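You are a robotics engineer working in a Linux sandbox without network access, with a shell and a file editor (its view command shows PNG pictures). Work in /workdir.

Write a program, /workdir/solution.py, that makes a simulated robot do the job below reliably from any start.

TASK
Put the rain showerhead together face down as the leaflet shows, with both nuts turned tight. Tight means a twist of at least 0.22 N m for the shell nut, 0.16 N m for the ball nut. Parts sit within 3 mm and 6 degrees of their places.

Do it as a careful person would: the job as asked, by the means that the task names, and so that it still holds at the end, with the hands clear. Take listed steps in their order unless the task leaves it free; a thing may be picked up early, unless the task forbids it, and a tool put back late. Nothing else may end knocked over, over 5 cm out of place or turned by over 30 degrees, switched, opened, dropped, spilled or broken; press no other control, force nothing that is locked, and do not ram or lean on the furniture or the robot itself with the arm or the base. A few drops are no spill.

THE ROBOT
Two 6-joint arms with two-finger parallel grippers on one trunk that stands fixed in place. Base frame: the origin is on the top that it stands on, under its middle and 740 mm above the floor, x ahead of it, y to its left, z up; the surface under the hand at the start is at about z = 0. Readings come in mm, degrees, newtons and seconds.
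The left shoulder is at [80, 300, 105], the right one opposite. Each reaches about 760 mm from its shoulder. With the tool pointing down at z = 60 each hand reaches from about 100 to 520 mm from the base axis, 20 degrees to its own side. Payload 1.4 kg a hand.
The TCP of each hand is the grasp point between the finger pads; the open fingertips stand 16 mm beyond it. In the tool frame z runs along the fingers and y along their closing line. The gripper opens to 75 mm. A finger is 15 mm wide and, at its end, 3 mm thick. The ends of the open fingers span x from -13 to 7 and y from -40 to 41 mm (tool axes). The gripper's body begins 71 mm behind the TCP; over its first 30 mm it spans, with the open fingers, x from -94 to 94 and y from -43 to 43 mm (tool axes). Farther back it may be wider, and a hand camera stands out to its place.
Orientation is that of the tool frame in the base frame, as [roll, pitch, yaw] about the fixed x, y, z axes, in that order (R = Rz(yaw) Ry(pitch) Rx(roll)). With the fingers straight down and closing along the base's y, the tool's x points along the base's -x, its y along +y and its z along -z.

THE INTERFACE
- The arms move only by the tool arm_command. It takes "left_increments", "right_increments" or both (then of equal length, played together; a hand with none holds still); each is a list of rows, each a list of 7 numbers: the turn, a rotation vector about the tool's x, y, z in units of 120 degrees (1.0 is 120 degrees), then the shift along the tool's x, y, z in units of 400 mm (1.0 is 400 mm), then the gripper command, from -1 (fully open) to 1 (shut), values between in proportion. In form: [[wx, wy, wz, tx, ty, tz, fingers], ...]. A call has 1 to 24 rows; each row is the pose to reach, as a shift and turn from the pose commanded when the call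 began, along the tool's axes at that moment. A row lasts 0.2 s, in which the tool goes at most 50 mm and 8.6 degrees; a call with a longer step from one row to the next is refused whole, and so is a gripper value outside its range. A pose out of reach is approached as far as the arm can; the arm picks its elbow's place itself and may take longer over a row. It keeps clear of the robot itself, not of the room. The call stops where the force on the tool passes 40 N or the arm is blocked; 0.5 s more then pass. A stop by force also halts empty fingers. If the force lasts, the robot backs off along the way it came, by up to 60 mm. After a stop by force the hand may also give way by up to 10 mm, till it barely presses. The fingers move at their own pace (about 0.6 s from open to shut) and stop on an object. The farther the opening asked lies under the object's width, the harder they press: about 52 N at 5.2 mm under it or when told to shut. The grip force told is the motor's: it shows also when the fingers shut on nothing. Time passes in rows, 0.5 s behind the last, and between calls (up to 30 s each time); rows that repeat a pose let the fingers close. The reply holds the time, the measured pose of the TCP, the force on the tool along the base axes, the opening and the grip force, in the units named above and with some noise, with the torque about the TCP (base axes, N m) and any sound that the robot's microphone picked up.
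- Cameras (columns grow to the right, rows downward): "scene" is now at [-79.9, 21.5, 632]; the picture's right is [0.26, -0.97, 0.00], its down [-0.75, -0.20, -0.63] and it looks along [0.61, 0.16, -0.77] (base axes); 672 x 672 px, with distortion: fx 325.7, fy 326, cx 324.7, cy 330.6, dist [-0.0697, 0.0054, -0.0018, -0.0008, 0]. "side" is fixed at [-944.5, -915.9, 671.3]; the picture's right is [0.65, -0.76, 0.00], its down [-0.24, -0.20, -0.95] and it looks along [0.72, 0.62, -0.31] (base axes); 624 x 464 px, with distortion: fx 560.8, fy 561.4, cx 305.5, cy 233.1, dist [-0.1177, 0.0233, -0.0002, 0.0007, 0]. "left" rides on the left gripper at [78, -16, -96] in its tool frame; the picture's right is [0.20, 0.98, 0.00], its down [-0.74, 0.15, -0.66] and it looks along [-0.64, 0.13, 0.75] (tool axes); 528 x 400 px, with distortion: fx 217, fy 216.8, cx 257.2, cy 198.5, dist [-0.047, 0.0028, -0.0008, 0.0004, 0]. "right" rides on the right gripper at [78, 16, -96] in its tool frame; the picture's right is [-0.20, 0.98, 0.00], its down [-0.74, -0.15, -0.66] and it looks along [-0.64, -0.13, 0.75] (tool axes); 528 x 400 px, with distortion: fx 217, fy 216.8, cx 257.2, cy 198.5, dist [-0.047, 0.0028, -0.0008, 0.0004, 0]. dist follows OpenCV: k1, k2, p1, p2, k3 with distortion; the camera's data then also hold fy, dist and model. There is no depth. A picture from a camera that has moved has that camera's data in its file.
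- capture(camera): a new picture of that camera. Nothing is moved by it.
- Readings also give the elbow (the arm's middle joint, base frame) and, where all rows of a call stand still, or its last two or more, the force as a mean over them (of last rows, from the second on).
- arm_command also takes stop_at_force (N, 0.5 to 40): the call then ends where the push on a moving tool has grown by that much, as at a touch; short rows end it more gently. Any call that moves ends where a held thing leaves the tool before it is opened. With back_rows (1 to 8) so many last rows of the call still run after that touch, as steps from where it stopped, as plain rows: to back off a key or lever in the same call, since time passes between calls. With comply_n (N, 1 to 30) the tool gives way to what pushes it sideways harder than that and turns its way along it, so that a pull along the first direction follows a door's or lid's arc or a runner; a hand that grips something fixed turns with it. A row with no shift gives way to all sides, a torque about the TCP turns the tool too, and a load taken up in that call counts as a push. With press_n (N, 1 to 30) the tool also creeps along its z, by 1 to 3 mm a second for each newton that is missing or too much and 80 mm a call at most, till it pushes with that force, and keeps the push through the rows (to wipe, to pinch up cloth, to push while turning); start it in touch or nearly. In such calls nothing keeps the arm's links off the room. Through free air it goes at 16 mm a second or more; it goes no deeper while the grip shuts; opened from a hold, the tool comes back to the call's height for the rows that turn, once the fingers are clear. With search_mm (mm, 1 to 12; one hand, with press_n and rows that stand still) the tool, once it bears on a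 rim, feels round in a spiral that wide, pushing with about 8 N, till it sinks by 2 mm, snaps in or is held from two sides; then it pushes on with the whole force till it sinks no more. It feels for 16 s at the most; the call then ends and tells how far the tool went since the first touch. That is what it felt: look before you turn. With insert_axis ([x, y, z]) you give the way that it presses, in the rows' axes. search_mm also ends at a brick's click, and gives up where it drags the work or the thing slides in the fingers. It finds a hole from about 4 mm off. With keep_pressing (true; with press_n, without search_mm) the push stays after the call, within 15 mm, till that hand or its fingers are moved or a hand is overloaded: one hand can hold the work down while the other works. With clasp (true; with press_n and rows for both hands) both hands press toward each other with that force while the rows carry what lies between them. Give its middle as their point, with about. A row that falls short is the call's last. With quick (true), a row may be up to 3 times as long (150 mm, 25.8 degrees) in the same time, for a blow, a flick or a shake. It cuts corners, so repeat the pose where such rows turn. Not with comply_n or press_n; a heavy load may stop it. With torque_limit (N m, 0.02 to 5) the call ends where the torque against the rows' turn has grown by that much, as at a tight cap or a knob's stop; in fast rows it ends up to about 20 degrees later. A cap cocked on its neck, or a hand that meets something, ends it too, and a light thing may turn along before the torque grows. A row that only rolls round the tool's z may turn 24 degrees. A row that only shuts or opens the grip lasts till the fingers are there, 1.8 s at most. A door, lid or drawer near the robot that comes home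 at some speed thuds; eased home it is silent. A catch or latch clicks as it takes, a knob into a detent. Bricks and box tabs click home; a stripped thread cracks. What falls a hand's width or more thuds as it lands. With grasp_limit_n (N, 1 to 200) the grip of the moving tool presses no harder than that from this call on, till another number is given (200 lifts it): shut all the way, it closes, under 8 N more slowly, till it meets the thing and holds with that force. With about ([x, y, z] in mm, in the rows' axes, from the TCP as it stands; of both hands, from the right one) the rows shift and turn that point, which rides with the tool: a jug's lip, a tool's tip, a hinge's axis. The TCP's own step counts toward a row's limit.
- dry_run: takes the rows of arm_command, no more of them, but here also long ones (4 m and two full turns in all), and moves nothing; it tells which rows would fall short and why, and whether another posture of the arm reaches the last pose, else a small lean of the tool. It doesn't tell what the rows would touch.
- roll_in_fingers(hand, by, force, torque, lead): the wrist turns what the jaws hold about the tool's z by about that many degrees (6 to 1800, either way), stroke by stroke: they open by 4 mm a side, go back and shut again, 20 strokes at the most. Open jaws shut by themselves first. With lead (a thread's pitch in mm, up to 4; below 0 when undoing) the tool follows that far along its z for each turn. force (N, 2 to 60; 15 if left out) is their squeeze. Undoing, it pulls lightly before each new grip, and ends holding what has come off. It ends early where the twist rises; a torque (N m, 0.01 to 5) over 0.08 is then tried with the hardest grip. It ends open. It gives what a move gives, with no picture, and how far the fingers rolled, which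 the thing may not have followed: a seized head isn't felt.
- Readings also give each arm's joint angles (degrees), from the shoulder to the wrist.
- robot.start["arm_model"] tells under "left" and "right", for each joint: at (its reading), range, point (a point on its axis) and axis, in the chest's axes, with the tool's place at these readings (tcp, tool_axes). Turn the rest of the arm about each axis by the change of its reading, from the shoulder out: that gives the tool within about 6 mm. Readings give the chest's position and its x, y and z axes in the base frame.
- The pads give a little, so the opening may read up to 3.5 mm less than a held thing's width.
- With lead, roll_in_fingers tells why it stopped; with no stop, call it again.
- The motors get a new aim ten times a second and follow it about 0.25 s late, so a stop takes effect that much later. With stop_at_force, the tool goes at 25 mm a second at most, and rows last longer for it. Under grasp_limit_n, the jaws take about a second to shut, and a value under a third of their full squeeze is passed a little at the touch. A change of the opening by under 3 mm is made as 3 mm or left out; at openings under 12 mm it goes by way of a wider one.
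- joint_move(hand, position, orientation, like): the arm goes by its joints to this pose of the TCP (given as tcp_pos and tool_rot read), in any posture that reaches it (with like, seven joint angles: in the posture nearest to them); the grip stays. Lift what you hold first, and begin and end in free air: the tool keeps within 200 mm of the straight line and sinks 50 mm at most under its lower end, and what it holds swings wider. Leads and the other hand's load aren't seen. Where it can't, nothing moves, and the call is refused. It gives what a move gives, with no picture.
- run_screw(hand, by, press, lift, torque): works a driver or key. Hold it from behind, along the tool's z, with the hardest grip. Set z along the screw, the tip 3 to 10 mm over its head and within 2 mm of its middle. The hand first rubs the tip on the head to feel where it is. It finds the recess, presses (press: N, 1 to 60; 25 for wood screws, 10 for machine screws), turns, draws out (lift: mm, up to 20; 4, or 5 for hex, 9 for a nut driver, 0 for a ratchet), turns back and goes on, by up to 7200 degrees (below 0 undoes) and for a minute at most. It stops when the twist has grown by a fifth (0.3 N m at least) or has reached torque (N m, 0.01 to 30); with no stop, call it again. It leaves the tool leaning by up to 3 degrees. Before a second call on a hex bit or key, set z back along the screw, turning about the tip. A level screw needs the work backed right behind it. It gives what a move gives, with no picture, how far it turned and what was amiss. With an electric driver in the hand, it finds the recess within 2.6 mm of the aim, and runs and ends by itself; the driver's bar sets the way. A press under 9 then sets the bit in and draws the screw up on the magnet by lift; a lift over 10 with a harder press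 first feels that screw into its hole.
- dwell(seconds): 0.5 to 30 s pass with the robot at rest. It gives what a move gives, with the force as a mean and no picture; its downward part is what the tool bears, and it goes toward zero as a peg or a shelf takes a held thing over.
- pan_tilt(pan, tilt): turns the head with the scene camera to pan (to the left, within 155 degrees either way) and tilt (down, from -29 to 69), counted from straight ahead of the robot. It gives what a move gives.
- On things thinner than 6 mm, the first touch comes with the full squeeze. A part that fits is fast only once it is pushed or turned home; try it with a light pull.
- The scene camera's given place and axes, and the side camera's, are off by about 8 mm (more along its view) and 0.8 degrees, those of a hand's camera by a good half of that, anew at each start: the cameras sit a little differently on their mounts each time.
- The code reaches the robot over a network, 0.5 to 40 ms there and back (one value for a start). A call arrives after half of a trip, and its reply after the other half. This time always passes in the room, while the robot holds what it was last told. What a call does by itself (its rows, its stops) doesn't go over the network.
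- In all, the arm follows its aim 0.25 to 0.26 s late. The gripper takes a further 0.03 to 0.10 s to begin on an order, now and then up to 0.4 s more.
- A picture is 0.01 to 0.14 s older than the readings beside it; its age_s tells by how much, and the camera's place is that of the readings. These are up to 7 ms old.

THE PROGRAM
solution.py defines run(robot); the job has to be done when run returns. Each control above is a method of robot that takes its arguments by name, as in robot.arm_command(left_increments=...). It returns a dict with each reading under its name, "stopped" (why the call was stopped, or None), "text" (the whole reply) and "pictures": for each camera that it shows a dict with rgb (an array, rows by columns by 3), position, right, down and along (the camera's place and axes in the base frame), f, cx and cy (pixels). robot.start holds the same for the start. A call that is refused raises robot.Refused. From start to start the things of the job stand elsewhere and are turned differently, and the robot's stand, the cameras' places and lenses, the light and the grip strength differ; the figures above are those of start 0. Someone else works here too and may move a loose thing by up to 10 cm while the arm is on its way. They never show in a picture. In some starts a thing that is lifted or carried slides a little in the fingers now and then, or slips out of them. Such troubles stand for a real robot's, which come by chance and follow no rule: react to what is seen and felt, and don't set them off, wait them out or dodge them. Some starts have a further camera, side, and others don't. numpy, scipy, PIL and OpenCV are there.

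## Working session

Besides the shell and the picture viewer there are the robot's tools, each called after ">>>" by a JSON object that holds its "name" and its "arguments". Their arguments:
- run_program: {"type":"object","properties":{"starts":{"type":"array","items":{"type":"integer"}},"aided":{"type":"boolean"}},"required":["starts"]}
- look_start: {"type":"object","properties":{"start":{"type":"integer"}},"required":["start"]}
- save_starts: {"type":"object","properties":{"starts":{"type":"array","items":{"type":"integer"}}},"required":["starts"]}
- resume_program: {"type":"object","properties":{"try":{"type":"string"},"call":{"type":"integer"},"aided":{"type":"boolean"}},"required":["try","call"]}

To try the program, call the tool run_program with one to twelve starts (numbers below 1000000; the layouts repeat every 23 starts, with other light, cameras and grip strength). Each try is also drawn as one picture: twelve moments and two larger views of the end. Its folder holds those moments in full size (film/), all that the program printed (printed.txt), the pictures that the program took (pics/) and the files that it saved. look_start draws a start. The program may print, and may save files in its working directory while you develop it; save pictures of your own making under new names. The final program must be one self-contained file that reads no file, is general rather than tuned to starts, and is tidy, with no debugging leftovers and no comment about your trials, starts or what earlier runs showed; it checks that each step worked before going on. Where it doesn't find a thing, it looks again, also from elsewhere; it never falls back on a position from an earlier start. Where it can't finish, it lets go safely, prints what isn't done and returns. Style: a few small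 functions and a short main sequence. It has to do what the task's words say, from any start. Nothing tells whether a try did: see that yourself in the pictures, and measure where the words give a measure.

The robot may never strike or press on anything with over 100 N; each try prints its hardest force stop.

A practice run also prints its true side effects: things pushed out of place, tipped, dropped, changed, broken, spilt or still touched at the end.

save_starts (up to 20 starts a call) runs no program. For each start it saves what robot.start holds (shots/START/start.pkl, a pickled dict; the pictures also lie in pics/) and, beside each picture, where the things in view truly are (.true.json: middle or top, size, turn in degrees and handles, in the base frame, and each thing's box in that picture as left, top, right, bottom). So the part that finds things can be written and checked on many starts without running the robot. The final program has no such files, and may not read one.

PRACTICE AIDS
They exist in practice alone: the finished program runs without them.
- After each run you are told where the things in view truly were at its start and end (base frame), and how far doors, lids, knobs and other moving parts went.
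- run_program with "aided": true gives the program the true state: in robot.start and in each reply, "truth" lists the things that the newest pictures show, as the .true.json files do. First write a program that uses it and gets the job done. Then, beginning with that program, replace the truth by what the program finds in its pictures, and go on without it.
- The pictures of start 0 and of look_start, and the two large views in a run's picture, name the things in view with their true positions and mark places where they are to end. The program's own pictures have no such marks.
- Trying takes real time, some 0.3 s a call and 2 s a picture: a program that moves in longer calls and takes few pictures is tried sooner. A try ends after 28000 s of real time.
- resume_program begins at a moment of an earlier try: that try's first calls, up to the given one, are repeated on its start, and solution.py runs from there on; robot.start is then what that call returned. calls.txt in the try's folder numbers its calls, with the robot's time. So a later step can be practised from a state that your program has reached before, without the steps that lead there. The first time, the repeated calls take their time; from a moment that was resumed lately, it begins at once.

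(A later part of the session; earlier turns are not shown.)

View /workdir/m1.png

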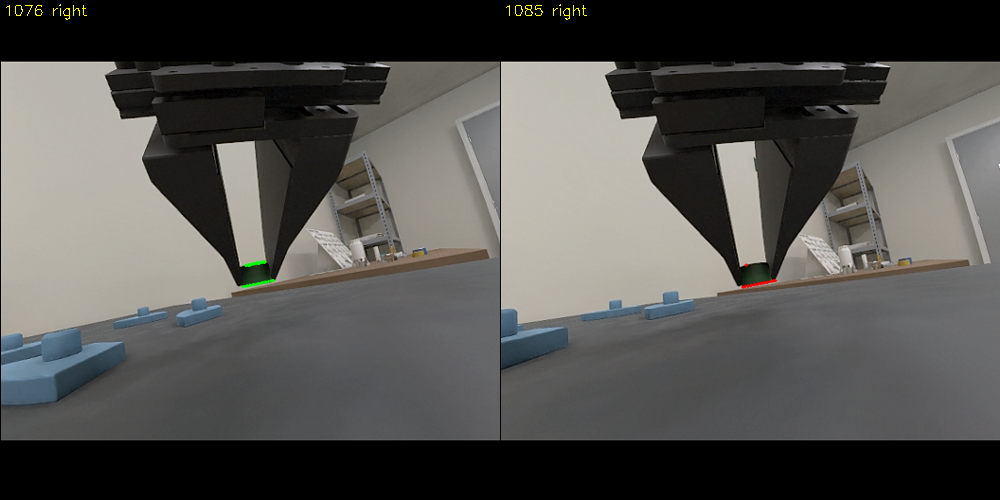

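```bash
cd /workdir && wc -l src/*.py && ls dev bak
```

```text
  147 src/a_geometry.py
  216 src/b_shapes.py
  131 src/c_vision.py
  216 src/d_world.py
  323 src/e_arm.py
  220 src/f_survey.py
  342 src/g_handling.py
  429 src/h_assembly.py
 2024 total
bak:
src_041
src_044
src_045
src_046
src_047
src_048
src_050

dev:
T
__pycache__
backdrops.pkl
base.py
bd.py
bd2.py
bias.py
bias2.py
build.py
cal1.py
cal2.py
cal3.py
cal4.py
cal_0.pkl
cal_1.pkl
cal_10.pkl
cal_22.pkl
cal_3.pkl
cal_5.pkl
cal_8.pkl
ck.txt
collect.py
crops.py
d1.py
d2.py
d3.py
dips.py
dots.py
drops.py
ed.py
exd.py
exv.py
fake.py
fine.py
fip.py
fip2.py
fip3.py
fr2.py
fr3.py
frp.py
full.py
geo.py
grips.pkl
h.py
jneg.py
jr.py
kin.py
last.sh
lays.py
lead.py
lie.py
lie2.py
lie3.py
lie4.py
lim.py
lk.py
mot.py
mounts.py
moved.py
mv.py
neg.py
obs.py
ov.py
plan.py
plan2.py
plot.py
probe.pkl
probe2.pkl
probe2.py
pulse.npy
raw.py
rec.py
refeed.py
replay.py
see.py
selfc.py
sm.py
spin.py
sq.py
sq2.py
sv.py
tex.py
tilt.py
tops.py
tops2.py
v1.py
ws.py
x1.py
x2.py
x3.py
x4.py
x5.py
```

```bash
cd /workdir && cat src/a_geometry.py src/b_shapes.py
```

```text
"""Puts the rain showerhead together, face down, in the leaflet's order."""
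from collections import namedtuple
from contextlib import suppress
from itertools import product
from types import SimpleNamespace

import cv2
import numpy as np
from scipy import ndimage
from scipy.linalg import block_diag
from scipy.spatial import ConvexHull
from scipy.spatial.transform import Rotation

# ---------------------------------------------------------------- geometry
# Lengths are in mm, angles in degrees, poses are 4 x 4 matrices.

UP = np.array([0.0, 0.0, 1.0])
ANY = 1e3    # a length or an angle so large that it sets no limit


def pose(position=(0, 0, 0), rotation=np.eye(3)):
    T = np.eye(4)
    T[:3, :3], T[:3, 3] = rotation, position
    return T


def turn(vector):
    return cv2.Rodrigues(np.radians(np.asarray(vector, float)))[0]


def turn_vector(rotation):
    return Rotation.from_matrix(rotation).as_rotvec(degrees=True)


def inverse(T):
    return pose(-T[:3, :3].T @ T[:3, 3], T[:3, :3].T)


def apply(T, points):
    return np.asarray(points, float) @ T[:3, :3].T + T[:3, 3]


def upright(position, yaw=0.0):
    return pose(position, turn([0, 0, yaw]))


def raised(T, height):
    return pose([0, 0, height]) @ T


def nudged(T, change):
    """T shifted by change[:3] and turned by change[3:], both in its own axes."""
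    return T @ pose(change[:3], turn(change[3:]))


def difference(A, B):
    """The change that nudges A onto B."""
    D = inverse(A) @ B
    return np.r_[D[:3, 3], turn_vector(D[:3, :3])]


def tilt(T):
    return np.degrees(np.arccos(np.clip(T[2, 2], -1, 1)))


def bearing(vector):
    return np.degrees(np.arctan2(vector[1], vector[0]))


def heading(angle):
    return np.array([np.cos(np.radians(angle)), np.sin(np.radians(angle)), 0.0])


def wrap(angle, period=360.0):
    return (angle + period / 2) % period - period / 2


def norm(v):
    return np.linalg.norm(v, axis=-1)


def unit(v):
    return v / np.maximum(norm(v), 1e-9)[..., None]


# -------------------------------------------------------------- kinematics
# Joints: swing, shoulder, elbow, wrist pitch, wrist yaw, roll. Poses count from the arm's foot.

BASES = {"left": np.array([60.0, 300.0, 0.0]), "right": np.array([60.0, -300.0, 0.0])}
SHOULDER = np.array([20.0, 0.0, 105.0])
UPPER_ARM = np.array([0.0, 0.0, 264.0])
FOREARM = np.array([-60.0, 0.0, 245.0])
WRIST = np.array([0.0, 0.0, 74.0])
HAND = np.array([44.0, 0.0, 166.3])
JOINT_LOW = np.array([-145.0, -85.0, 3.0, -87.5, -86.0, -117.5])
JOINT_HIGH = np.array([145.0, 115.0, 172.0, 87.5, 86.0, 117.5])


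def chain(q):
    """The shoulder, elbow, two wrist points and TCP, and the tool's rotation."""
    swing = turn([0, 0, q[0]])
    points = [swing @ SHOULDER]
    for link, pitch in zip((UPPER_ARM, FOREARM, WRIST), np.cumsum(q[1:4])):
        R = swing @ turn([0, pitch, 0])
        points.append(points[-1] + R @ link)
    R = R @ turn([q[4], 0, 0]) @ turn([0, 0, q[5]])
    return np.array(points + [points[-1] + R @ HAND]), R


def forward(q):
    points, R = chain(q)
    return pose(points[-1], R)


def joints_for(T):
    """Joint angles for a tool pose; beyond reach the elbow comes out under its limit."""
    centre = T[:3, 3] - T[:3, :3] @ HAND
    swing = bearing(centre)
    M = turn([0, 0, -swing]) @ T[:3, :3]
    pitch = np.degrees(np.arctan2(M[0, 2], M[2, 2])) % 360
    yaw = -np.degrees(np.arcsin(np.clip(M[1, 2], -1, 1)))
    roll = np.degrees(np.arctan2(M[1, 0], M[1, 1]))
    x, _, z = turn([0, 0, -swing]) @ centre - turn([0, pitch, 0]) @ WRIST - SHOULDER
    a, b = norm(UPPER_ARM), norm(FOREARM)
    bend = np.arccos(np.clip((x * x + z * z - a * a - b * b) / (2 * a * b), -1, 1))
    shoulder = np.degrees(np.arctan2(x, z) - np.arctan2(b * np.sin(bend), a + b * np.cos(bend)))
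    elbow = np.degrees(bend - np.arctan2(FOREARM[0], FOREARM[2]))
    return np.array([swing, shoulder, elbow, pitch - shoulder - elbow, yaw, roll])


def spare_travel(q):
    return min((q - JOINT_LOW).min(), (JOINT_HIGH - q).min())


def gravity_torques(q):
    """About what the arm's weight puts on each joint, in N m."""
    points, R = chain(np.r_[0, q[1:]])
    centres = np.vstack([(points[:3] + points[1:4]) / 2, points[3] + R @ [10, 0, 70]])
    weights = np.array([0.0128, 0.0098, 0.0059, 0.0088])
    x, y = (centres[3] - points[3])[:2] * weights[3]
    pitching = [weights[k:] @ (centres[k:, 0] - points[k, 0]) for k in range(3)]
    return np.array([0, *pitching, -y * np.cos(np.radians(q[1:4].sum())), R[:, 2] @ [-y, x, 0]])


def pointing(position, facing, lean=0.0):
    """A tool pose with the fingers down, leaning forward along the bearing that its camera faces."""
    return pose(position, turn([0, 0, facing]) @ turn([0, 180 - lean, 0]))
from a_geometry import *

# ------------------------------------------------------------------ shapes
# A mark is a short piece of something visible: its point, its direction and its look.

EDGE, BRIGHT_LINE, DARK_LINE = 0, 1, 2


def circle(radius, z, look=EDGE, centre=(0, 0, 0), span=360):
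    count = int(min(radius * span / 180 + 10, 60))
    a = np.radians((np.arange(count) + 0.5) / count * span - span / 2)
    points = np.c_[radius * np.cos(a), radius * np.sin(a), z + 0 * a] + centre
    return np.c_[points, -np.sin(a), np.cos(a), 0 * a, look + 0 * a]


def stroke(start, end, count, look=EDGE):
    start, end = np.array([start, end], float)
    points = start + np.outer((np.arange(count) + 0.5) / count, end - start)
    return np.c_[points, np.tile([*unit(end - start), look], (count, 1))]


def dot(radius, angle, z):
    point = heading(angle) * radius + UP * z
    return np.vstack([stroke(point - axis, point + axis, 1, DARK_LINE) for axis in np.eye(3)[:2]])


def mirrored(*marks):
    return np.vstack([np.vstack(marks) * [1, side, 1, 1, side, 1, 1] for side in (1, -1)])


def sixfold(*marks):
    m = np.vstack(marks)
    turns = [turn([0, 0, 60 * k]) for k in range(6)]
    return np.vstack([np.c_[m[:, :3] @ R, m[:, 3:6] @ R, m[:, 6]] for R in turns])


class Block:
    """A convex solid."""

    def __init__(self, corners):
        self.corners = np.array(corners, float)
        self.planes = np.unique(ConvexHull(self.corners).equations.round(4), axis=0)

    def hides(self, points, eye, margin=2.0):
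        near, far = (p @ self.planes[:, :3].T + self.planes[:, 3] - margin for p in (points, eye))
        crossing = near / (near - far + 1e-9)
        enters = np.where(near > far, crossing, 0).max(1, initial=0)
        return enters < np.where(near > far, 1, crossing).min(1, initial=1)


class Balls:
    """A solid made of balls (x, y, z, radius)."""

    def __init__(self, balls):
        self.balls = balls

    def hides(self, points, eye):
        balls = self.balls[norm(self.balls[:, :3] - eye) > 190]
        centres, rays = balls[:, :3] - eye, unit(points - eye)
        along = np.clip(rays @ centres.T, 0, norm(points - eye)[:, None])
        return np.any(norm(along[..., None] * rays[:, None] - centres) < balls[:, 3], axis=1)


class Shape:
    """A turned part, from its profile of (radius, height), with the origin under its middle.

    Its marks are the profile's corners unless others are given; fine ones show only from near by.
    """

    def __init__(self, profile, colour=None, marks=None, extra=(), fine=(), slab=None, period=0):
        self.profile = np.array(profile, float)
        self.colour, self.fine, self.slab, self.period = colour, fine, slab, period
        corners = [circle(r, z) for r, z in profile if r > 0]
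        self.marks = np.vstack([*(marks or corners), *extra])
        self.radius = max(norm(self.marks[:, :2]).max(), self.profile[:, 0].max())
        self.height = self.profile[:, 1].max()
        self.tiers = [(self.radius, min(self.height, 13)), *[(r, z) for r, z in profile if z > 13]]
        self.middle = UP * self.height / 2
        self.extent = np.hypot(self.radius, self.height / 2)
        section = np.zeros((320, 320), np.uint8)
        cv2.fillPoly(section, [np.int32(self.profile * 4 + [0, 4])], 1)
        self.section = cv2.erode(section, np.ones((3, 3))) > 0
        steps = np.diff(self.profile, axis=0)
        self.walls = np.array([[*(start + step * (k + 0.5) / count), *unit(step[::-1] * [1, -1])]
                               for start, step in zip(self.profile, steps)
                               for count in [int(norm(step) / 3.14) + 1] for k in range(count)])
        self.points = self.surface()

    def hides(self, points, eye):
        hidden = self.slab.hides(points, eye, -0.3) if self.slab else np.zeros(len(points), bool)
        rays = unit(eye - points)
        along = np.sum((self.middle - points) * rays, axis=1)
        half = np.sqrt(np.maximum(self.extent ** 2 + along ** 2 - norm(self.middle - points) ** 2, 0))
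        near = (half > 0) & (along + half > 0)
        steps = np.linspace(np.maximum(along - half, 0.7), along + half, int(self.extent * 0.6) + 12).T[near]
        x, y, z = np.moveaxis(points[near, None] + steps[..., None] * rays[near, None], 2, 0)
        cells = np.clip([z * 4 + 4.5, np.sqrt(x * x + y * y) * 4 + 0.5], 0, 319).astype(int)
        hidden[near] |= self.section[tuple(cells)].any(1)
        return hidden

    def outline(self, eye):
        """The marks, and the lines along which the outer walls turn away from the eye."""
        r, z, out, up = self.walls[self.walls[:, 2] > 0.1].T
        cosine = (out * r + up * (z - eye[2])) / (out * norm(eye[:2]) + 1e-9)
        marks = [self.marks, *(self.fine if norm(eye) < 220 else ())]
        for side in (1, -1):
            a = np.arctan2(eye[1], eye[0]) + side * np.arccos(np.clip(cosine, -1, 1))
            points = np.c_[r * np.cos(a), r * np.sin(a), z]
            along = unit(np.cross(np.c_[out * np.cos(a), out * np.sin(a), up], points - eye))
            marks.append(np.c_[points, along, EDGE + 0 * a][np.abs(cosine) < 1])
        return np.vstack(marks)

    def resting(self, place, angle=0, direction=0):
        """Its pose on the table with the middle over a place, tilted by an angle toward a direction."""
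        R = turn([0, 0, direction]) @ turn([0, angle, 0])
        lowest = (self.profile @ R[2, ::2]).min() * (angle > 0)
        return pose((place - R @ self.middle) * [1, 1, 0] - UP * lowest, R)

    def surface(self):
        points = np.vstack([circle(r, z)[::3, :3] for r, z in self.walls[:, :2]])
        if self.slab:
            top = self.slab.corners[self.slab.corners[:, 2] > 0]
            points = np.vstack([points[::3], top * [0.5, 0.5, 1], top * [0.85, 0.85, 1]])
        return points[::len(points) // 120 + 1]


def ring(inner, outer, bottom, top, colour):
    return Shape([(inner, bottom), (outer, bottom), (outer, top), (inner, top)], colour)


def face_plate(covered=False):
    rows = [(35, 11), (46, 17), (56, 7), (56, 20), (65, 10), (65, 21)]
    sector = sixfold(mirrored(*[dot(r, angle, 3.3) for r, angle in rows]), dot(46, 0, 3.3), dot(65, 0, 3.3),
                     stroke(heading(30) * 30 + UP * 8.6, heading(30) * 68 + UP * 8.6, 6, BRIGHT_LINE))
    face = [sector, circle(73.7, 12.9, BRIGHT_LINE), circle(26.3, 8.9, BRIGHT_LINE), circle(13, 3.3), circle(13, 46.1)]
    profile = [(0, 0), (75, 0), (75, 13), (72, 13), (72, 3), (13, 3), (13, 76), (10, 76), (10, 70), (0, 70)]
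    return Shape(profile, marks=[circle(12.5, 75.6), circle(10.1, 75.5)], extra=face * (not covered), period=60 * (not covered))


def nozzle_pad():
    """The origin is under the boss and x points to the plate's rim."""
    inner, outer = np.array([-19.8, 13.4, 0]), np.array([13, 32.5, 0])
    marks = [circle(3.8, 19.5)]
    for z in (0.8, 8.4):
        arc = circle(70, z, centre=(-47.7, 0, 0), span=54)[::2]
        marks += [arc, mirrored(stroke(inner + UP * z, outer + UP * z, 9),
                                stroke(inner + UP * z, inner * [1, 0, 0] + UP * z, 3))]
    plan = np.vstack([arc[:, :3] * [1, 1, 0], inner, outer, inner * [1, -1, 0], outer * [1, -1, 0]])
    slab = Block(np.vstack([plan + UP * 0.8, plan + UP * 8.4]))
    return Shape([(3, 8), (6.2, 8), (6.2, 18), (3.8, 19.5)], "blue", marks, slab=slab, period=360)


def spreader_disc():
    holes = sixfold(circle(7.9, 4.3, centre=(48, 0, 0)))
    profile = [(13.5, 1.4), (69.0, 1.4), (69.0, 4.0), (19.8, 4.0), (19.8, 14.1), (13.5, 14.1)]
    return Shape(profile, "white", extra=[holes], period=60)


def back_shell():
    dome = [(21 + 54 * k, 23.4 - (23.4 - 5.0) * k ** 2.6) for k in np.linspace(1, 0, 19)]
    profile = [(72, 0), (75, 0), *dome, (21, 34.3), (13.3, 34.3), (13.3, 20)]
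    return Shape(profile, marks=[circle(75.1, 5.0), circle(21, 23.4), circle(21, 34.3), circle(13.3, 34.3)])


def flow_limiter():
    groove = [circle(6.1, 11.6), circle(3.0, 11.6)]
    return Shape([(0, 0.5), (8.9, 0.5), (8.9, 11.2), (0, 11.2)], "green", fine=groove)


def ball_joint():
    ball = [(12.3 * np.sin(a), 8.3 - 12.3 * np.cos(a)) for a in np.radians(np.arange(48, 141, 13))]
    profile = [(0, 0), *ball, (8, 20.6), (10.2, 20.6), (10.2, 38), (7.0, 38.6), (7.0, 30), (0, 30)]
    return Shape(profile, marks=[circle(10.2, 20.6), circle(9.7, 38.6), circle(7.0, 38.6)])


def ball_nut():
    profile = [(14, 0), (17.4, 0), (17.4, 31), (11.0, 31.8), (11.0, 29), (14, 29)]
    return Shape(profile, marks=[circle(17.4, -0.2), circle(17.3, 30.9), circle(11.0, 31.8)])


SHAPES = {
    "face plate": face_plate(),
    "jet ring": ring(13.6, 23.9, 0.4, 8.3, "black"),
    "nozzle pad": nozzle_pad(),
    "spreader disc": spreader_disc(),
    "stem seal": ring(13.5, 18.9, 0.7, 7.6, "red"),
    "back shell": back_shell(),
    "shell nut": ring(13.4, 20.9, 0.5, 10.3, "brass"),
    "flow limiter": flow_limiter(),
    "ball seat": ring(9.4, 12.8, 0.3, 9.2, "yellow"),
    "ball joint": ball_joint(),
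    "ball nut": ball_nut(),
    "inlet strainer": Shape([(0, 0.6), (6.3, 0.6), (6.3, 7.9), (9.5, 7.9), (9.5, 15.3), (6.0, 15.3), (0, 15.3)], "orange"),
}
# The plate's ribs hide what lies lower between them, and its inner rim drowns the edges next to it.
RIBS = Shape([(13, 0), (72, 0), (72, 9), (28, 9), (28, 16), (24.2, 14.5), (24.2, 9), (13, 9)])

# The gripper in the tool frame; a finger's y counts from its inner face.
FINGER = np.array([(x, y, z) for z, back, front, thick in
                   [(16, -5, 6, 3), (6, -16, 6, 4), (-42, -55, 7, 20), (-64, -94, 7, 22)]
                   for x in (back, front) for y in (0, thick)])
FINGERS = {side: Block(FINGER * [1, side, 1]) for side in (1, -1)}
FINGER_EDGES = np.vstack([stroke((5.7, 3.5, 12.3), (6.1, 7.6, -12), 10), stroke((6.1, 7.6, -12), (6.4, 14.9, -30), 8),
                          stroke((-16.5, 0.6, 6), (-33.6, 0.6, -20), 10), stroke((5.7, 1.3, 15.6), (5.7, 2.3, 15.6), 3)])
PALM = Block([(x, y, z) for x in (-85, -5) for y in (-45, 45) for z in (-55, -90)])
TIP = np.array([0.0, 0.0, 16.0])


def gripper_balls(gap, camera_side):
    """Balls (x, y, z, radius) that cover the fingers, the palm, the wrist and the camera."""
    finger = [(0, 2, 11, 5), (-4, 3, 0, 9), (-3, 5, -16, 10), (-20, 5, -16, 10), (-6, 9, -35, 14),
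              (-35, 2, -21, 3), (-43, 2, -31, 3), (-52, 2, -42, 3),
              (-32, 9, -35, 14), (-6, 10, -55, 15), (-32, 10, -55, 15), (-58, 10, -55, 15), (-82, 10, -66, 15)]
    fingers = [(x, side * (y + gap / 2), z, r) for x, y, z, r in finger for side in (1, -1)]
    return np.array(fingers + [(-44, 0, -100, 45), (-44, 0, -160, 45), (15, 0, -120, 15), (45, 0, -115, 18),
                               (87, 16 * camera_side, -106, 23)])
```

```bash
cd /workdir && cat src/c_vision.py src/d_world.py
```

```text
from b_shapes import *

# ---------------------------------------------------------------- pictures

HUES = {"red": (3, 11), "orange": (21, 10), "brass": (37, 12), "yellow": (44, 12),
        "green": (122, 35), "blue": (203, 25)}


def sample(image, pixels, how=cv2.INTER_LINEAR):
    flat = np.float32(pixels).reshape(len(pixels), -1, 2)
    values = cv2.remap(image, flat, None, how, borderMode=cv2.BORDER_REPLICATE)
    return values.reshape(pixels.shape[:-1] + image.shape[2:])


def ramp(value, low, high):
    return np.clip((value - low) / (high - low), 0, 1)


class Picture:
    """A camera picture with the grey of the table made neutral, and its edge directions."""

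    def __init__(self, data):
        self.focal = np.array([data["f"], data.get("fy", data["f"])])
        self.centre = np.array([data["cx"], data["cy"]])
        self.lens = np.array(data.get("dist", [0.0] * 5), float)
        rgb = np.float32(data["rgb"])
        self.size = np.array(rgb.shape[1::-1])
        some = cv2.resize(rgb, (48, 48), interpolation=cv2.INTER_AREA).reshape(-1, 3) + 1
        dark = some[some.sum(1) <= np.median(some.sum(1))]
        self.rgb = rgb / np.median(dark / dark.mean(1, keepdims=True), axis=0)
        self.level = np.median(dark.max(1))
        self.soft = cv2.GaussianBlur(self.rgb, (0, 0), 0.8)
        dx, dy = (cv2.Sobel(self.soft, -1, *order, scale=1 / 8) for order in ((1, 0), (0, 1)))
        tensor = [cv2.transform(product, np.full((1, 3), 1 / 3)) for product in (dx * dx, dy * dy, dx * dy)]
        xx, yy, xy = (cv2.GaussianBlur(t, (0, 0), 0.7) for t in tensor)
        self.grain = max(np.sqrt(np.percentile((xx + yy)[::4, ::4], 35)), 0.3)
        self.slope = np.sqrt(xx + yy)
        self.directions = np.dstack([xx - yy, 2 * xy]) / (xx + yy + (3 * self.grain) ** 2)[..., None]

    def project(self, points):
        x, y = np.clip(points[:, :2] / np.maximum(points[:, 2:], 1), -1.8, 1.8).T
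        k1, k2, p1, p2, k3 = self.lens
        s = x * x + y * y
        radial = 1 + s * (k1 + s * (k2 + s * k3)) + 2 * (p1 * y + p2 * x)
        return np.c_[x * radial + p2 * s, y * radial + p1 * s] * self.focal + self.centre

    def ray(self, pixel):
        flat = ((pixel - self.centre) / self.focal).reshape(1, 1, 2)
        return unit(np.r_[cv2.undistortPoints(flat, np.eye(3), self.lens).ravel(), 1])

    def shows(self, points, border=4):
        pixels = self.project(points)
        return (points[:, 2] > 20) & np.all((pixels > border) & (pixels < self.size - border), axis=1)

    def marks(self, T, marks):
        """Where marks appear, and the direction across them."""
        pixels = self.project(apply(T, marks[:, :3]))
        along = unit(self.project(apply(T, marks[:, :3] + 0.1 * marks[:, 3:6])) - pixels)
        return pixels, along[:, ::-1] * [1, -1]

    def likeness(self, colour, pixels):
        """From 0 to 1: how well the picture has this colour at rows of pixels."""
        hue, saturation, value = cv2.split(cv2.cvtColor(sample(self.soft, pixels), cv2.COLOR_RGB2HSV))
        if colour == "white":
            return ramp(value / self.level, 1.6, 2.3) * ramp(saturation, 0.4, 0.25)
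        if colour == "black":
            return ramp(value / self.level, 1.8, 1.3) * ramp(saturation, 0.45, 0.3)
        middle, width = HUES[colour]
        return ramp(np.abs(wrap(hue - middle)), 1.5 * width, 0.7 * width) * ramp(saturation, 0.15, 0.3)

    def offsets(self, pixels, across, looks, reach):
        """For each mark: how far across it the best match lies, and how clear that is."""
        steps = np.arange(-6.5, 6.6, 0.5)
        line = pixels[:, None] + steps[:, None] * across[:, None]
        beside = (across[:, ::-1] * [1, -1])[:, None] * 0.8
        strip = sum(sample(self.rgb, line + k * beside, cv2.INTER_CUBIC) for k in (-1, 0, 1)) / 3
        slope = norm(ndimage.gaussian_filter1d(strip, 1.3, axis=1, order=1)) * 2 / np.sqrt(3)
        grey = strip.mean(2)
        ridge = ndimage.gaussian_filter1d(grey, 1.6, axis=1) - ndimage.gaussian_filter1d(grey, 3.5, axis=1)
        response = np.choose(looks.astype(int)[:, None], [slope, ridge, -ridge])[:, 3:-3]
        before, here, after = response[:, :-2], response[:, 1:-1], response[:, 2:]
        peaks = np.maximum(here, 0) * (here >= before) * (here > after)
        best = np.arange(len(pixels)), (peaks * np.exp(-(steps[4:-4] / reach) ** 2)).argmax(1)
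        between = (after - before)[best] / np.maximum((2 * here - before - after)[best], 1e-6) / 4
        clarity = peaks[best] ** 2 / (peaks[best] ** 2 + (4 * self.grain) ** 2)
        return steps[4:-4][best[1]] + np.clip(between, -0.25, 0.25), clarity

    def agreement(self, T, marks):
        """The share of the marks that the picture shows where T has them."""
        offsets, clarity = self.offsets(*self.marks(T, marks), marks[:, 6], 1.5)
        return np.mean(clarity * (np.abs(offsets) < 0.8))

    def slide(self, T, marks, spread, colour=None, surface=()):
        """T moved across the picture, within its spread, to where the marks match best; and their score."""
        middle = marks[:, :3].mean(0, keepdims=True)
        centre = apply(T, middle)
        pixel = self.project(centre)[0]
        moves = np.array([self.project(apply(nudged(T, d), middle))[0] - pixel for d in np.eye(6)])
        spread = moves.T @ spread @ moves + np.eye(2)
        wide, high = np.minimum(3.5 * np.sqrt(np.diag(spread)), 45).astype(int)
        shifts = np.mgrid[-wide:wide + 1, -high:high + 1].reshape(2, -1).T
        distance = np.sum(shifts @ np.linalg.inv(spread) * shifts, axis=1)
        keep = (distance < 13) & ((shifts.sum(1) % 2 == 0) | (len(shifts) < 600))
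        shifts, distance = shifts[keep], distance[keep]
        lines = marks[marks[:, 6] != DARK_LINE]
        pixels, across = self.marks(T, lines[::len(lines) // 120 + 1] if len(lines) else marks)
        x, y = across.T
        found = sample(self.directions, pixels[:, None] + shifts)
        score = np.einsum("msk,mk->s", found, np.c_[x * x - y * y, 2 * x * y]) / len(pixels)
        if colour and len(surface):
            score += 0.6 * (self.likeness(colour, self.project(apply(T, surface))[:, None] + shifts).mean(0) - 1)
        best = np.argmax(score - 0.012 * distance)
        return pose(self.ray(pixel + shifts[best]) * norm(centre) - centre[0]) @ T, score[best]

    def refine(self, T, marks, expected, spread):
        """Fits T to the marks' matches. Gives it with what they tell of it, and the share that agrees."""
        prior = np.linalg.inv(spread + np.diag([0.3] * 3 + [0.1] * 3))
        for reach in (3.0, 2.5, 2.0, 1.5, 1.5, None):
            pixels, across = self.marks(T, marks)
            offsets, clarity = self.offsets(pixels, across, marks[:, 6], reach or 1.5)
            shifted = [self.project(apply(T, marks[:, :3] + axis)) - pixels for axis in np.eye(3) * 0.1]
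            pull = np.einsum("amk,mk->ma", shifted, across) * 10
            slopes = np.c_[pull, np.radians(np.cross(marks[:, :3], pull))]
            weights = clarity / (1 + (offsets / (0.33 * (reach or 1.5))) ** 2)
            weighted = slopes.T * weights / (0.3 ** 2 * (1 + weights.sum() / 20))
            information, tug = weighted @ slopes, weighted @ offsets
            if reach:
                T = nudged(T, np.linalg.solve(information + prior, tug + prior @ difference(T, expected)))
        change = difference(expected, T)
        return SimpleNamespace(T=T, information=information, tug=tug, marks=marks, surprise=change @ prior @ change,
                               agreement=np.mean(clarity * (np.abs(offsets) < 0.8)))
from c_vision import *

# ------------------------------------------------- what is known, and how well
# One Kalman filter holds the arms' errors, the cameras' mounts and the parts' poses.

CELL = 3.0
TABLE = np.moveaxis(np.mgrid[-90:930:CELL, -870:990:CELL, 0:1][..., 0], 0, 2)


class Trouble(Exception):
    """A step did not work out."""


def carried(T):
    """Takes a small shift and turn from T's own axes to those of its parent."""
    R = T[:3, :3]
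    A = np.kron(np.eye(2), R)
    A[:3, 3:] = np.radians(np.cross(T[:3, 3], R.T).T)
    return A


class Body:
    """Something whose pose T is counted from its parent: the room, a hand or the plate."""

    def __init__(self, world, T, sigmas, parent=None):
        self.world, self.T, self.parent = world, T, parent
        self.slot = world.add(self, sigmas)

    def pose(self):
        return self.parent.pose() @ self.T if self.parent else self.T

    def position(self):
        return self.pose()[:3, 3]

    def hangs_from(self, other):
        return self.parent is other or bool(self.parent and self.parent.hangs_from(other))

    def adjust(self, change):
        """Corrects the pose; gives how its unknowns are counted from there."""
        step = nudged(np.eye(4), change)
        self.T = self.T @ step
        return carried(inverse(step))

    def freedom(self):
        return np.eye(6)

    def motions(self):
        """How the body moves in the room with each unknown of the filter."""
        J = self.parent.motions() if self.parent else np.zeros((6, len(self.world.spread)))
        J[:, self.slot] += carried(self.pose()) @ self.freedom()
        return J

    def seen_from(self, other=None):
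        """Its pose as counted from another body, and how that changes with each unknown."""
        T, J = self.pose(), self.motions()
        if other is None:
            return T, carried(inverse(T)) @ J
        return inverse(other.pose()) @ T, carried(inverse(T)) @ (J - other.motions())

    def loosen(self, sigmas):
        self.world.spread[self.slot, self.slot] += np.diag(np.square(sigmas))

    def loosen_along(self, change):
        self.world.spread[self.slot, self.slot] += np.outer(change, change)

    def reset(self, T, sigmas, parent=None):
        self.T, self.parent = T, parent
        self.world.spread[self.slot] = self.world.spread[:, self.slot] = 0
        self.loosen(sigmas)

    def attach(self, parent):
        F = np.eye(len(self.world.spread))
        self.T, F[self.slot] = self.seen_from(parent)
        self.parent, self.world.spread = parent, F @ self.world.spread @ F.T

    def assume(self, other, T, sigmas):
        """Takes in that the body is at T from the other, within sigmas along and about its own axes."""
        self.world.learn(self, other, T, np.diag(np.asarray(sigmas, float) ** -2))


class Part(Body):
    def __init__(self, world, name):
        super().__init__(world, np.eye(4), np.zeros(6))
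        self.name, self.shape, self.known, self.squash = name, SHAPES[name], False, 0.0
        self.upset = False    # whether it may have fallen over

    def position(self):
        return apply(self.pose(), self.shape.middle) - self.shape.middle

    def has_fallen(self):
        return bool(tilt(self.pose()) > 45)

    def stir(self, sideways, upward, askew, turned):
        """Loosens the pose along and about the room's axes."""
        axes = np.kron(np.eye(2), self.pose()[:3, :3])
        turned *= bool(self.shape.period) or abs(axes[2, 2]) < 0.7
        for axis, sigma in zip(axes, (sideways, sideways, upward, askew, askew, turned)):
            self.loosen_along(axis * sigma)

    def forget(self):
        self.known, self.squash = False, 0.0
        self.reset(self.pose(), np.zeros(6))

    def doubted(self, why):
        """Forgets the part, distrusts the place where it was thought to be, and gives the trouble to raise."""
        self.world.doubts.append((self.name, self.position()))
        self.forget()
        return Trouble(f"the {self.name} is {why}")

    def squashed(self, marks):
        """The marks as the fingers, which close along y, press them out of shape."""
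        across = self.T[1, :3]
        return marks - np.outer((marks[:, :3] - self.shape.middle) @ across * self.squash, np.r_[across, 0, 0, 0, 0])


class World:
    def __init__(self):
        self.bodies, self.spread = [], np.zeros((0, 0))
        self.arms, self.done, self.doubts, self.failed_grasps = [], [], [], []
        self.parts = [Part(self, name) for name in SHAPES for _ in range(6 if name == "nozzle pad" else 1)]
        self.plate, self.head, self.table = self.parts[0], None, None
        self.backdrop = 1000 - TABLE[..., 0]

    def before_backdrop(self, places):
        """How far places lie in front of the foot of the leaflet and the wall."""
        cells = np.moveaxis((places - TABLE[0, 0])[..., :2] / CELL + 0.5, -1, 0).astype(int)
        return self.backdrop.flat[np.ravel_multi_index(cells, self.backdrop.shape, mode="clip")]

    def beyond_table(self, places):
        """How far places lie outside the stretch of table on which the parts were laid out."""
        return 0 if self.table is None else (places[..., :2] @ self.table[:, :2].T + self.table[:, 2]).max(-1)

    def assembly(self):
        return [self.plate] + [part for part in self.parts if part.parent is self.plate]

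    def missing(self):
        return [part for part in self.parts if not part.known]

    def add(self, body, sigmas):
        self.bodies.append(body)
        self.spread = block_diag(self.spread, np.diag(np.square(sigmas)))
        return slice(len(self.spread) - len(sigmas), len(self.spread))

    def learn(self, body, other, T, information, tug=0):
        """Takes in that the body was found at T as counted from the other."""
        done = np.zeros(len(self.spread))
        for rounds_left in (2, 1, 0):
            expected, H = body.seen_from(other)
            gain = self.spread @ H.T @ np.linalg.inv(np.eye(6) + information @ H @ self.spread @ H.T)
            change = gain @ (information @ (difference(expected, T) + H @ done) + tug) - done
            settled = np.abs(change).max() < 0.7 or not rounds_left
            spread = self.spread - settled * gain @ information @ (H @ self.spread)
            F = block_diag(*[each.adjust(change[each.slot]) for each in self.bodies])
            self.spread, done = F @ (spread + spread.T) @ F.T / 2, F @ (done + change)
            if settled:
                break

    def solids(self):
        solids = [(part.pose(), part.shape) for part in self.parts if part.known]
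        for arm in self.arms:
            solids += [(arm.pose() @ pose([0, side * arm.gap / 2, 0]), FINGERS[side]) for side in FINGERS]
            solids += [(arm.pose(), PALM), (np.eye(4), arm.links())]
        return solids

    def in_sight(self, points, eye, screens=()):
        free = np.ones(len(points), bool)
        for T, solid in [*self.solids(), *screens]:
            if free.any():
                free[free] = ~solid.hides(*(apply(inverse(T), p) for p in (points[free], eye)))
        return free

    def showing(self, picture, camera, part, T):
        """The marks and the surface points that show of a part at T from the camera."""
        marks, points = part.shape.outline(inverse(T)[:3, 3]), part.shape.points
        screens = [(self.plate.pose(), RIBS)] * (self.plate.known and part is not self.plate)
        both = apply(T, np.vstack([marks[:, :3], points]))
        free = picture.shows(both) & self.in_sight(apply(camera.pose(), both), camera.position(), screens)
        return part.squashed(marks[free[:len(marks)]]), points[free[len(marks):]]

    def match(self, picture, camera, part, guesses=((0,) * 6,)):
        """Fits the part to the picture near where it is expected; None if too little of it shows."""
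        expected, H = part.seen_from(camera)
        spread, shape, tries = H @ self.spread @ H.T, part.shape, []
        if not picture.shows(apply(expected, [shape.middle]), -shape.radius / 2)[0]:
            return None
        for T in [nudged(expected, guess) for guess in guesses]:
            marks, surface = self.showing(picture, camera, part, T)
            if len(marks) >= 14:
                tries.append((*picture.slide(T, marks, spread, shape.colour, surface), marks, surface))
        if not tries:
            return None
        T, _, marks, surface = max(tries, key=lambda each: each[1])
        found = picture.refine(T, marks, expected, spread)
        if shape.period == 60 and spread[5, 5] > 25:
            T = max((found.T @ upright(0, yaw) for yaw in np.arange(-30, 30, 1.2)), key=lambda T: picture.agreement(T, shape.marks))
            turned = self.showing(picture, camera, part, T)[0]
            found = picture.refine(T, turned, expected, spread) if len(turned) >= 14 else found
        depth = np.r_[inverse(found.T)[:3, 3] * (0.002 + part.squash / 5), 0, 0, 0]
        blur = np.eye(6) + found.information @ np.outer(depth, depth)
        found.information, found.tug = np.linalg.solve(blur, found.information), np.linalg.solve(blur, found.tug)
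        found.colour = 1.0
        if shape.colour and len(surface):
            found.colour = picture.likeness(shape.colour, picture.project(apply(found.T, surface))[None]).mean()
        needed = 0.4 + 0.02 * min(np.sqrt(np.trace(spread[:3, :3])), 6)
        found.good = found.agreement > needed and found.colour > 0.5 and found.surprise < 25
        return found

    def observe(self, picture, camera, parts, guesses=((0,) * 6,)):
        """Learns from each of the parts that the picture shows where expected, and gives those."""
        seen = []
        for part in parts:
            found = self.match(picture, camera, part, guesses)
            if found and found.good:
                self.learn(part, camera, found.T, found.information, found.tug)
                seen.append(part)
        return seen
```

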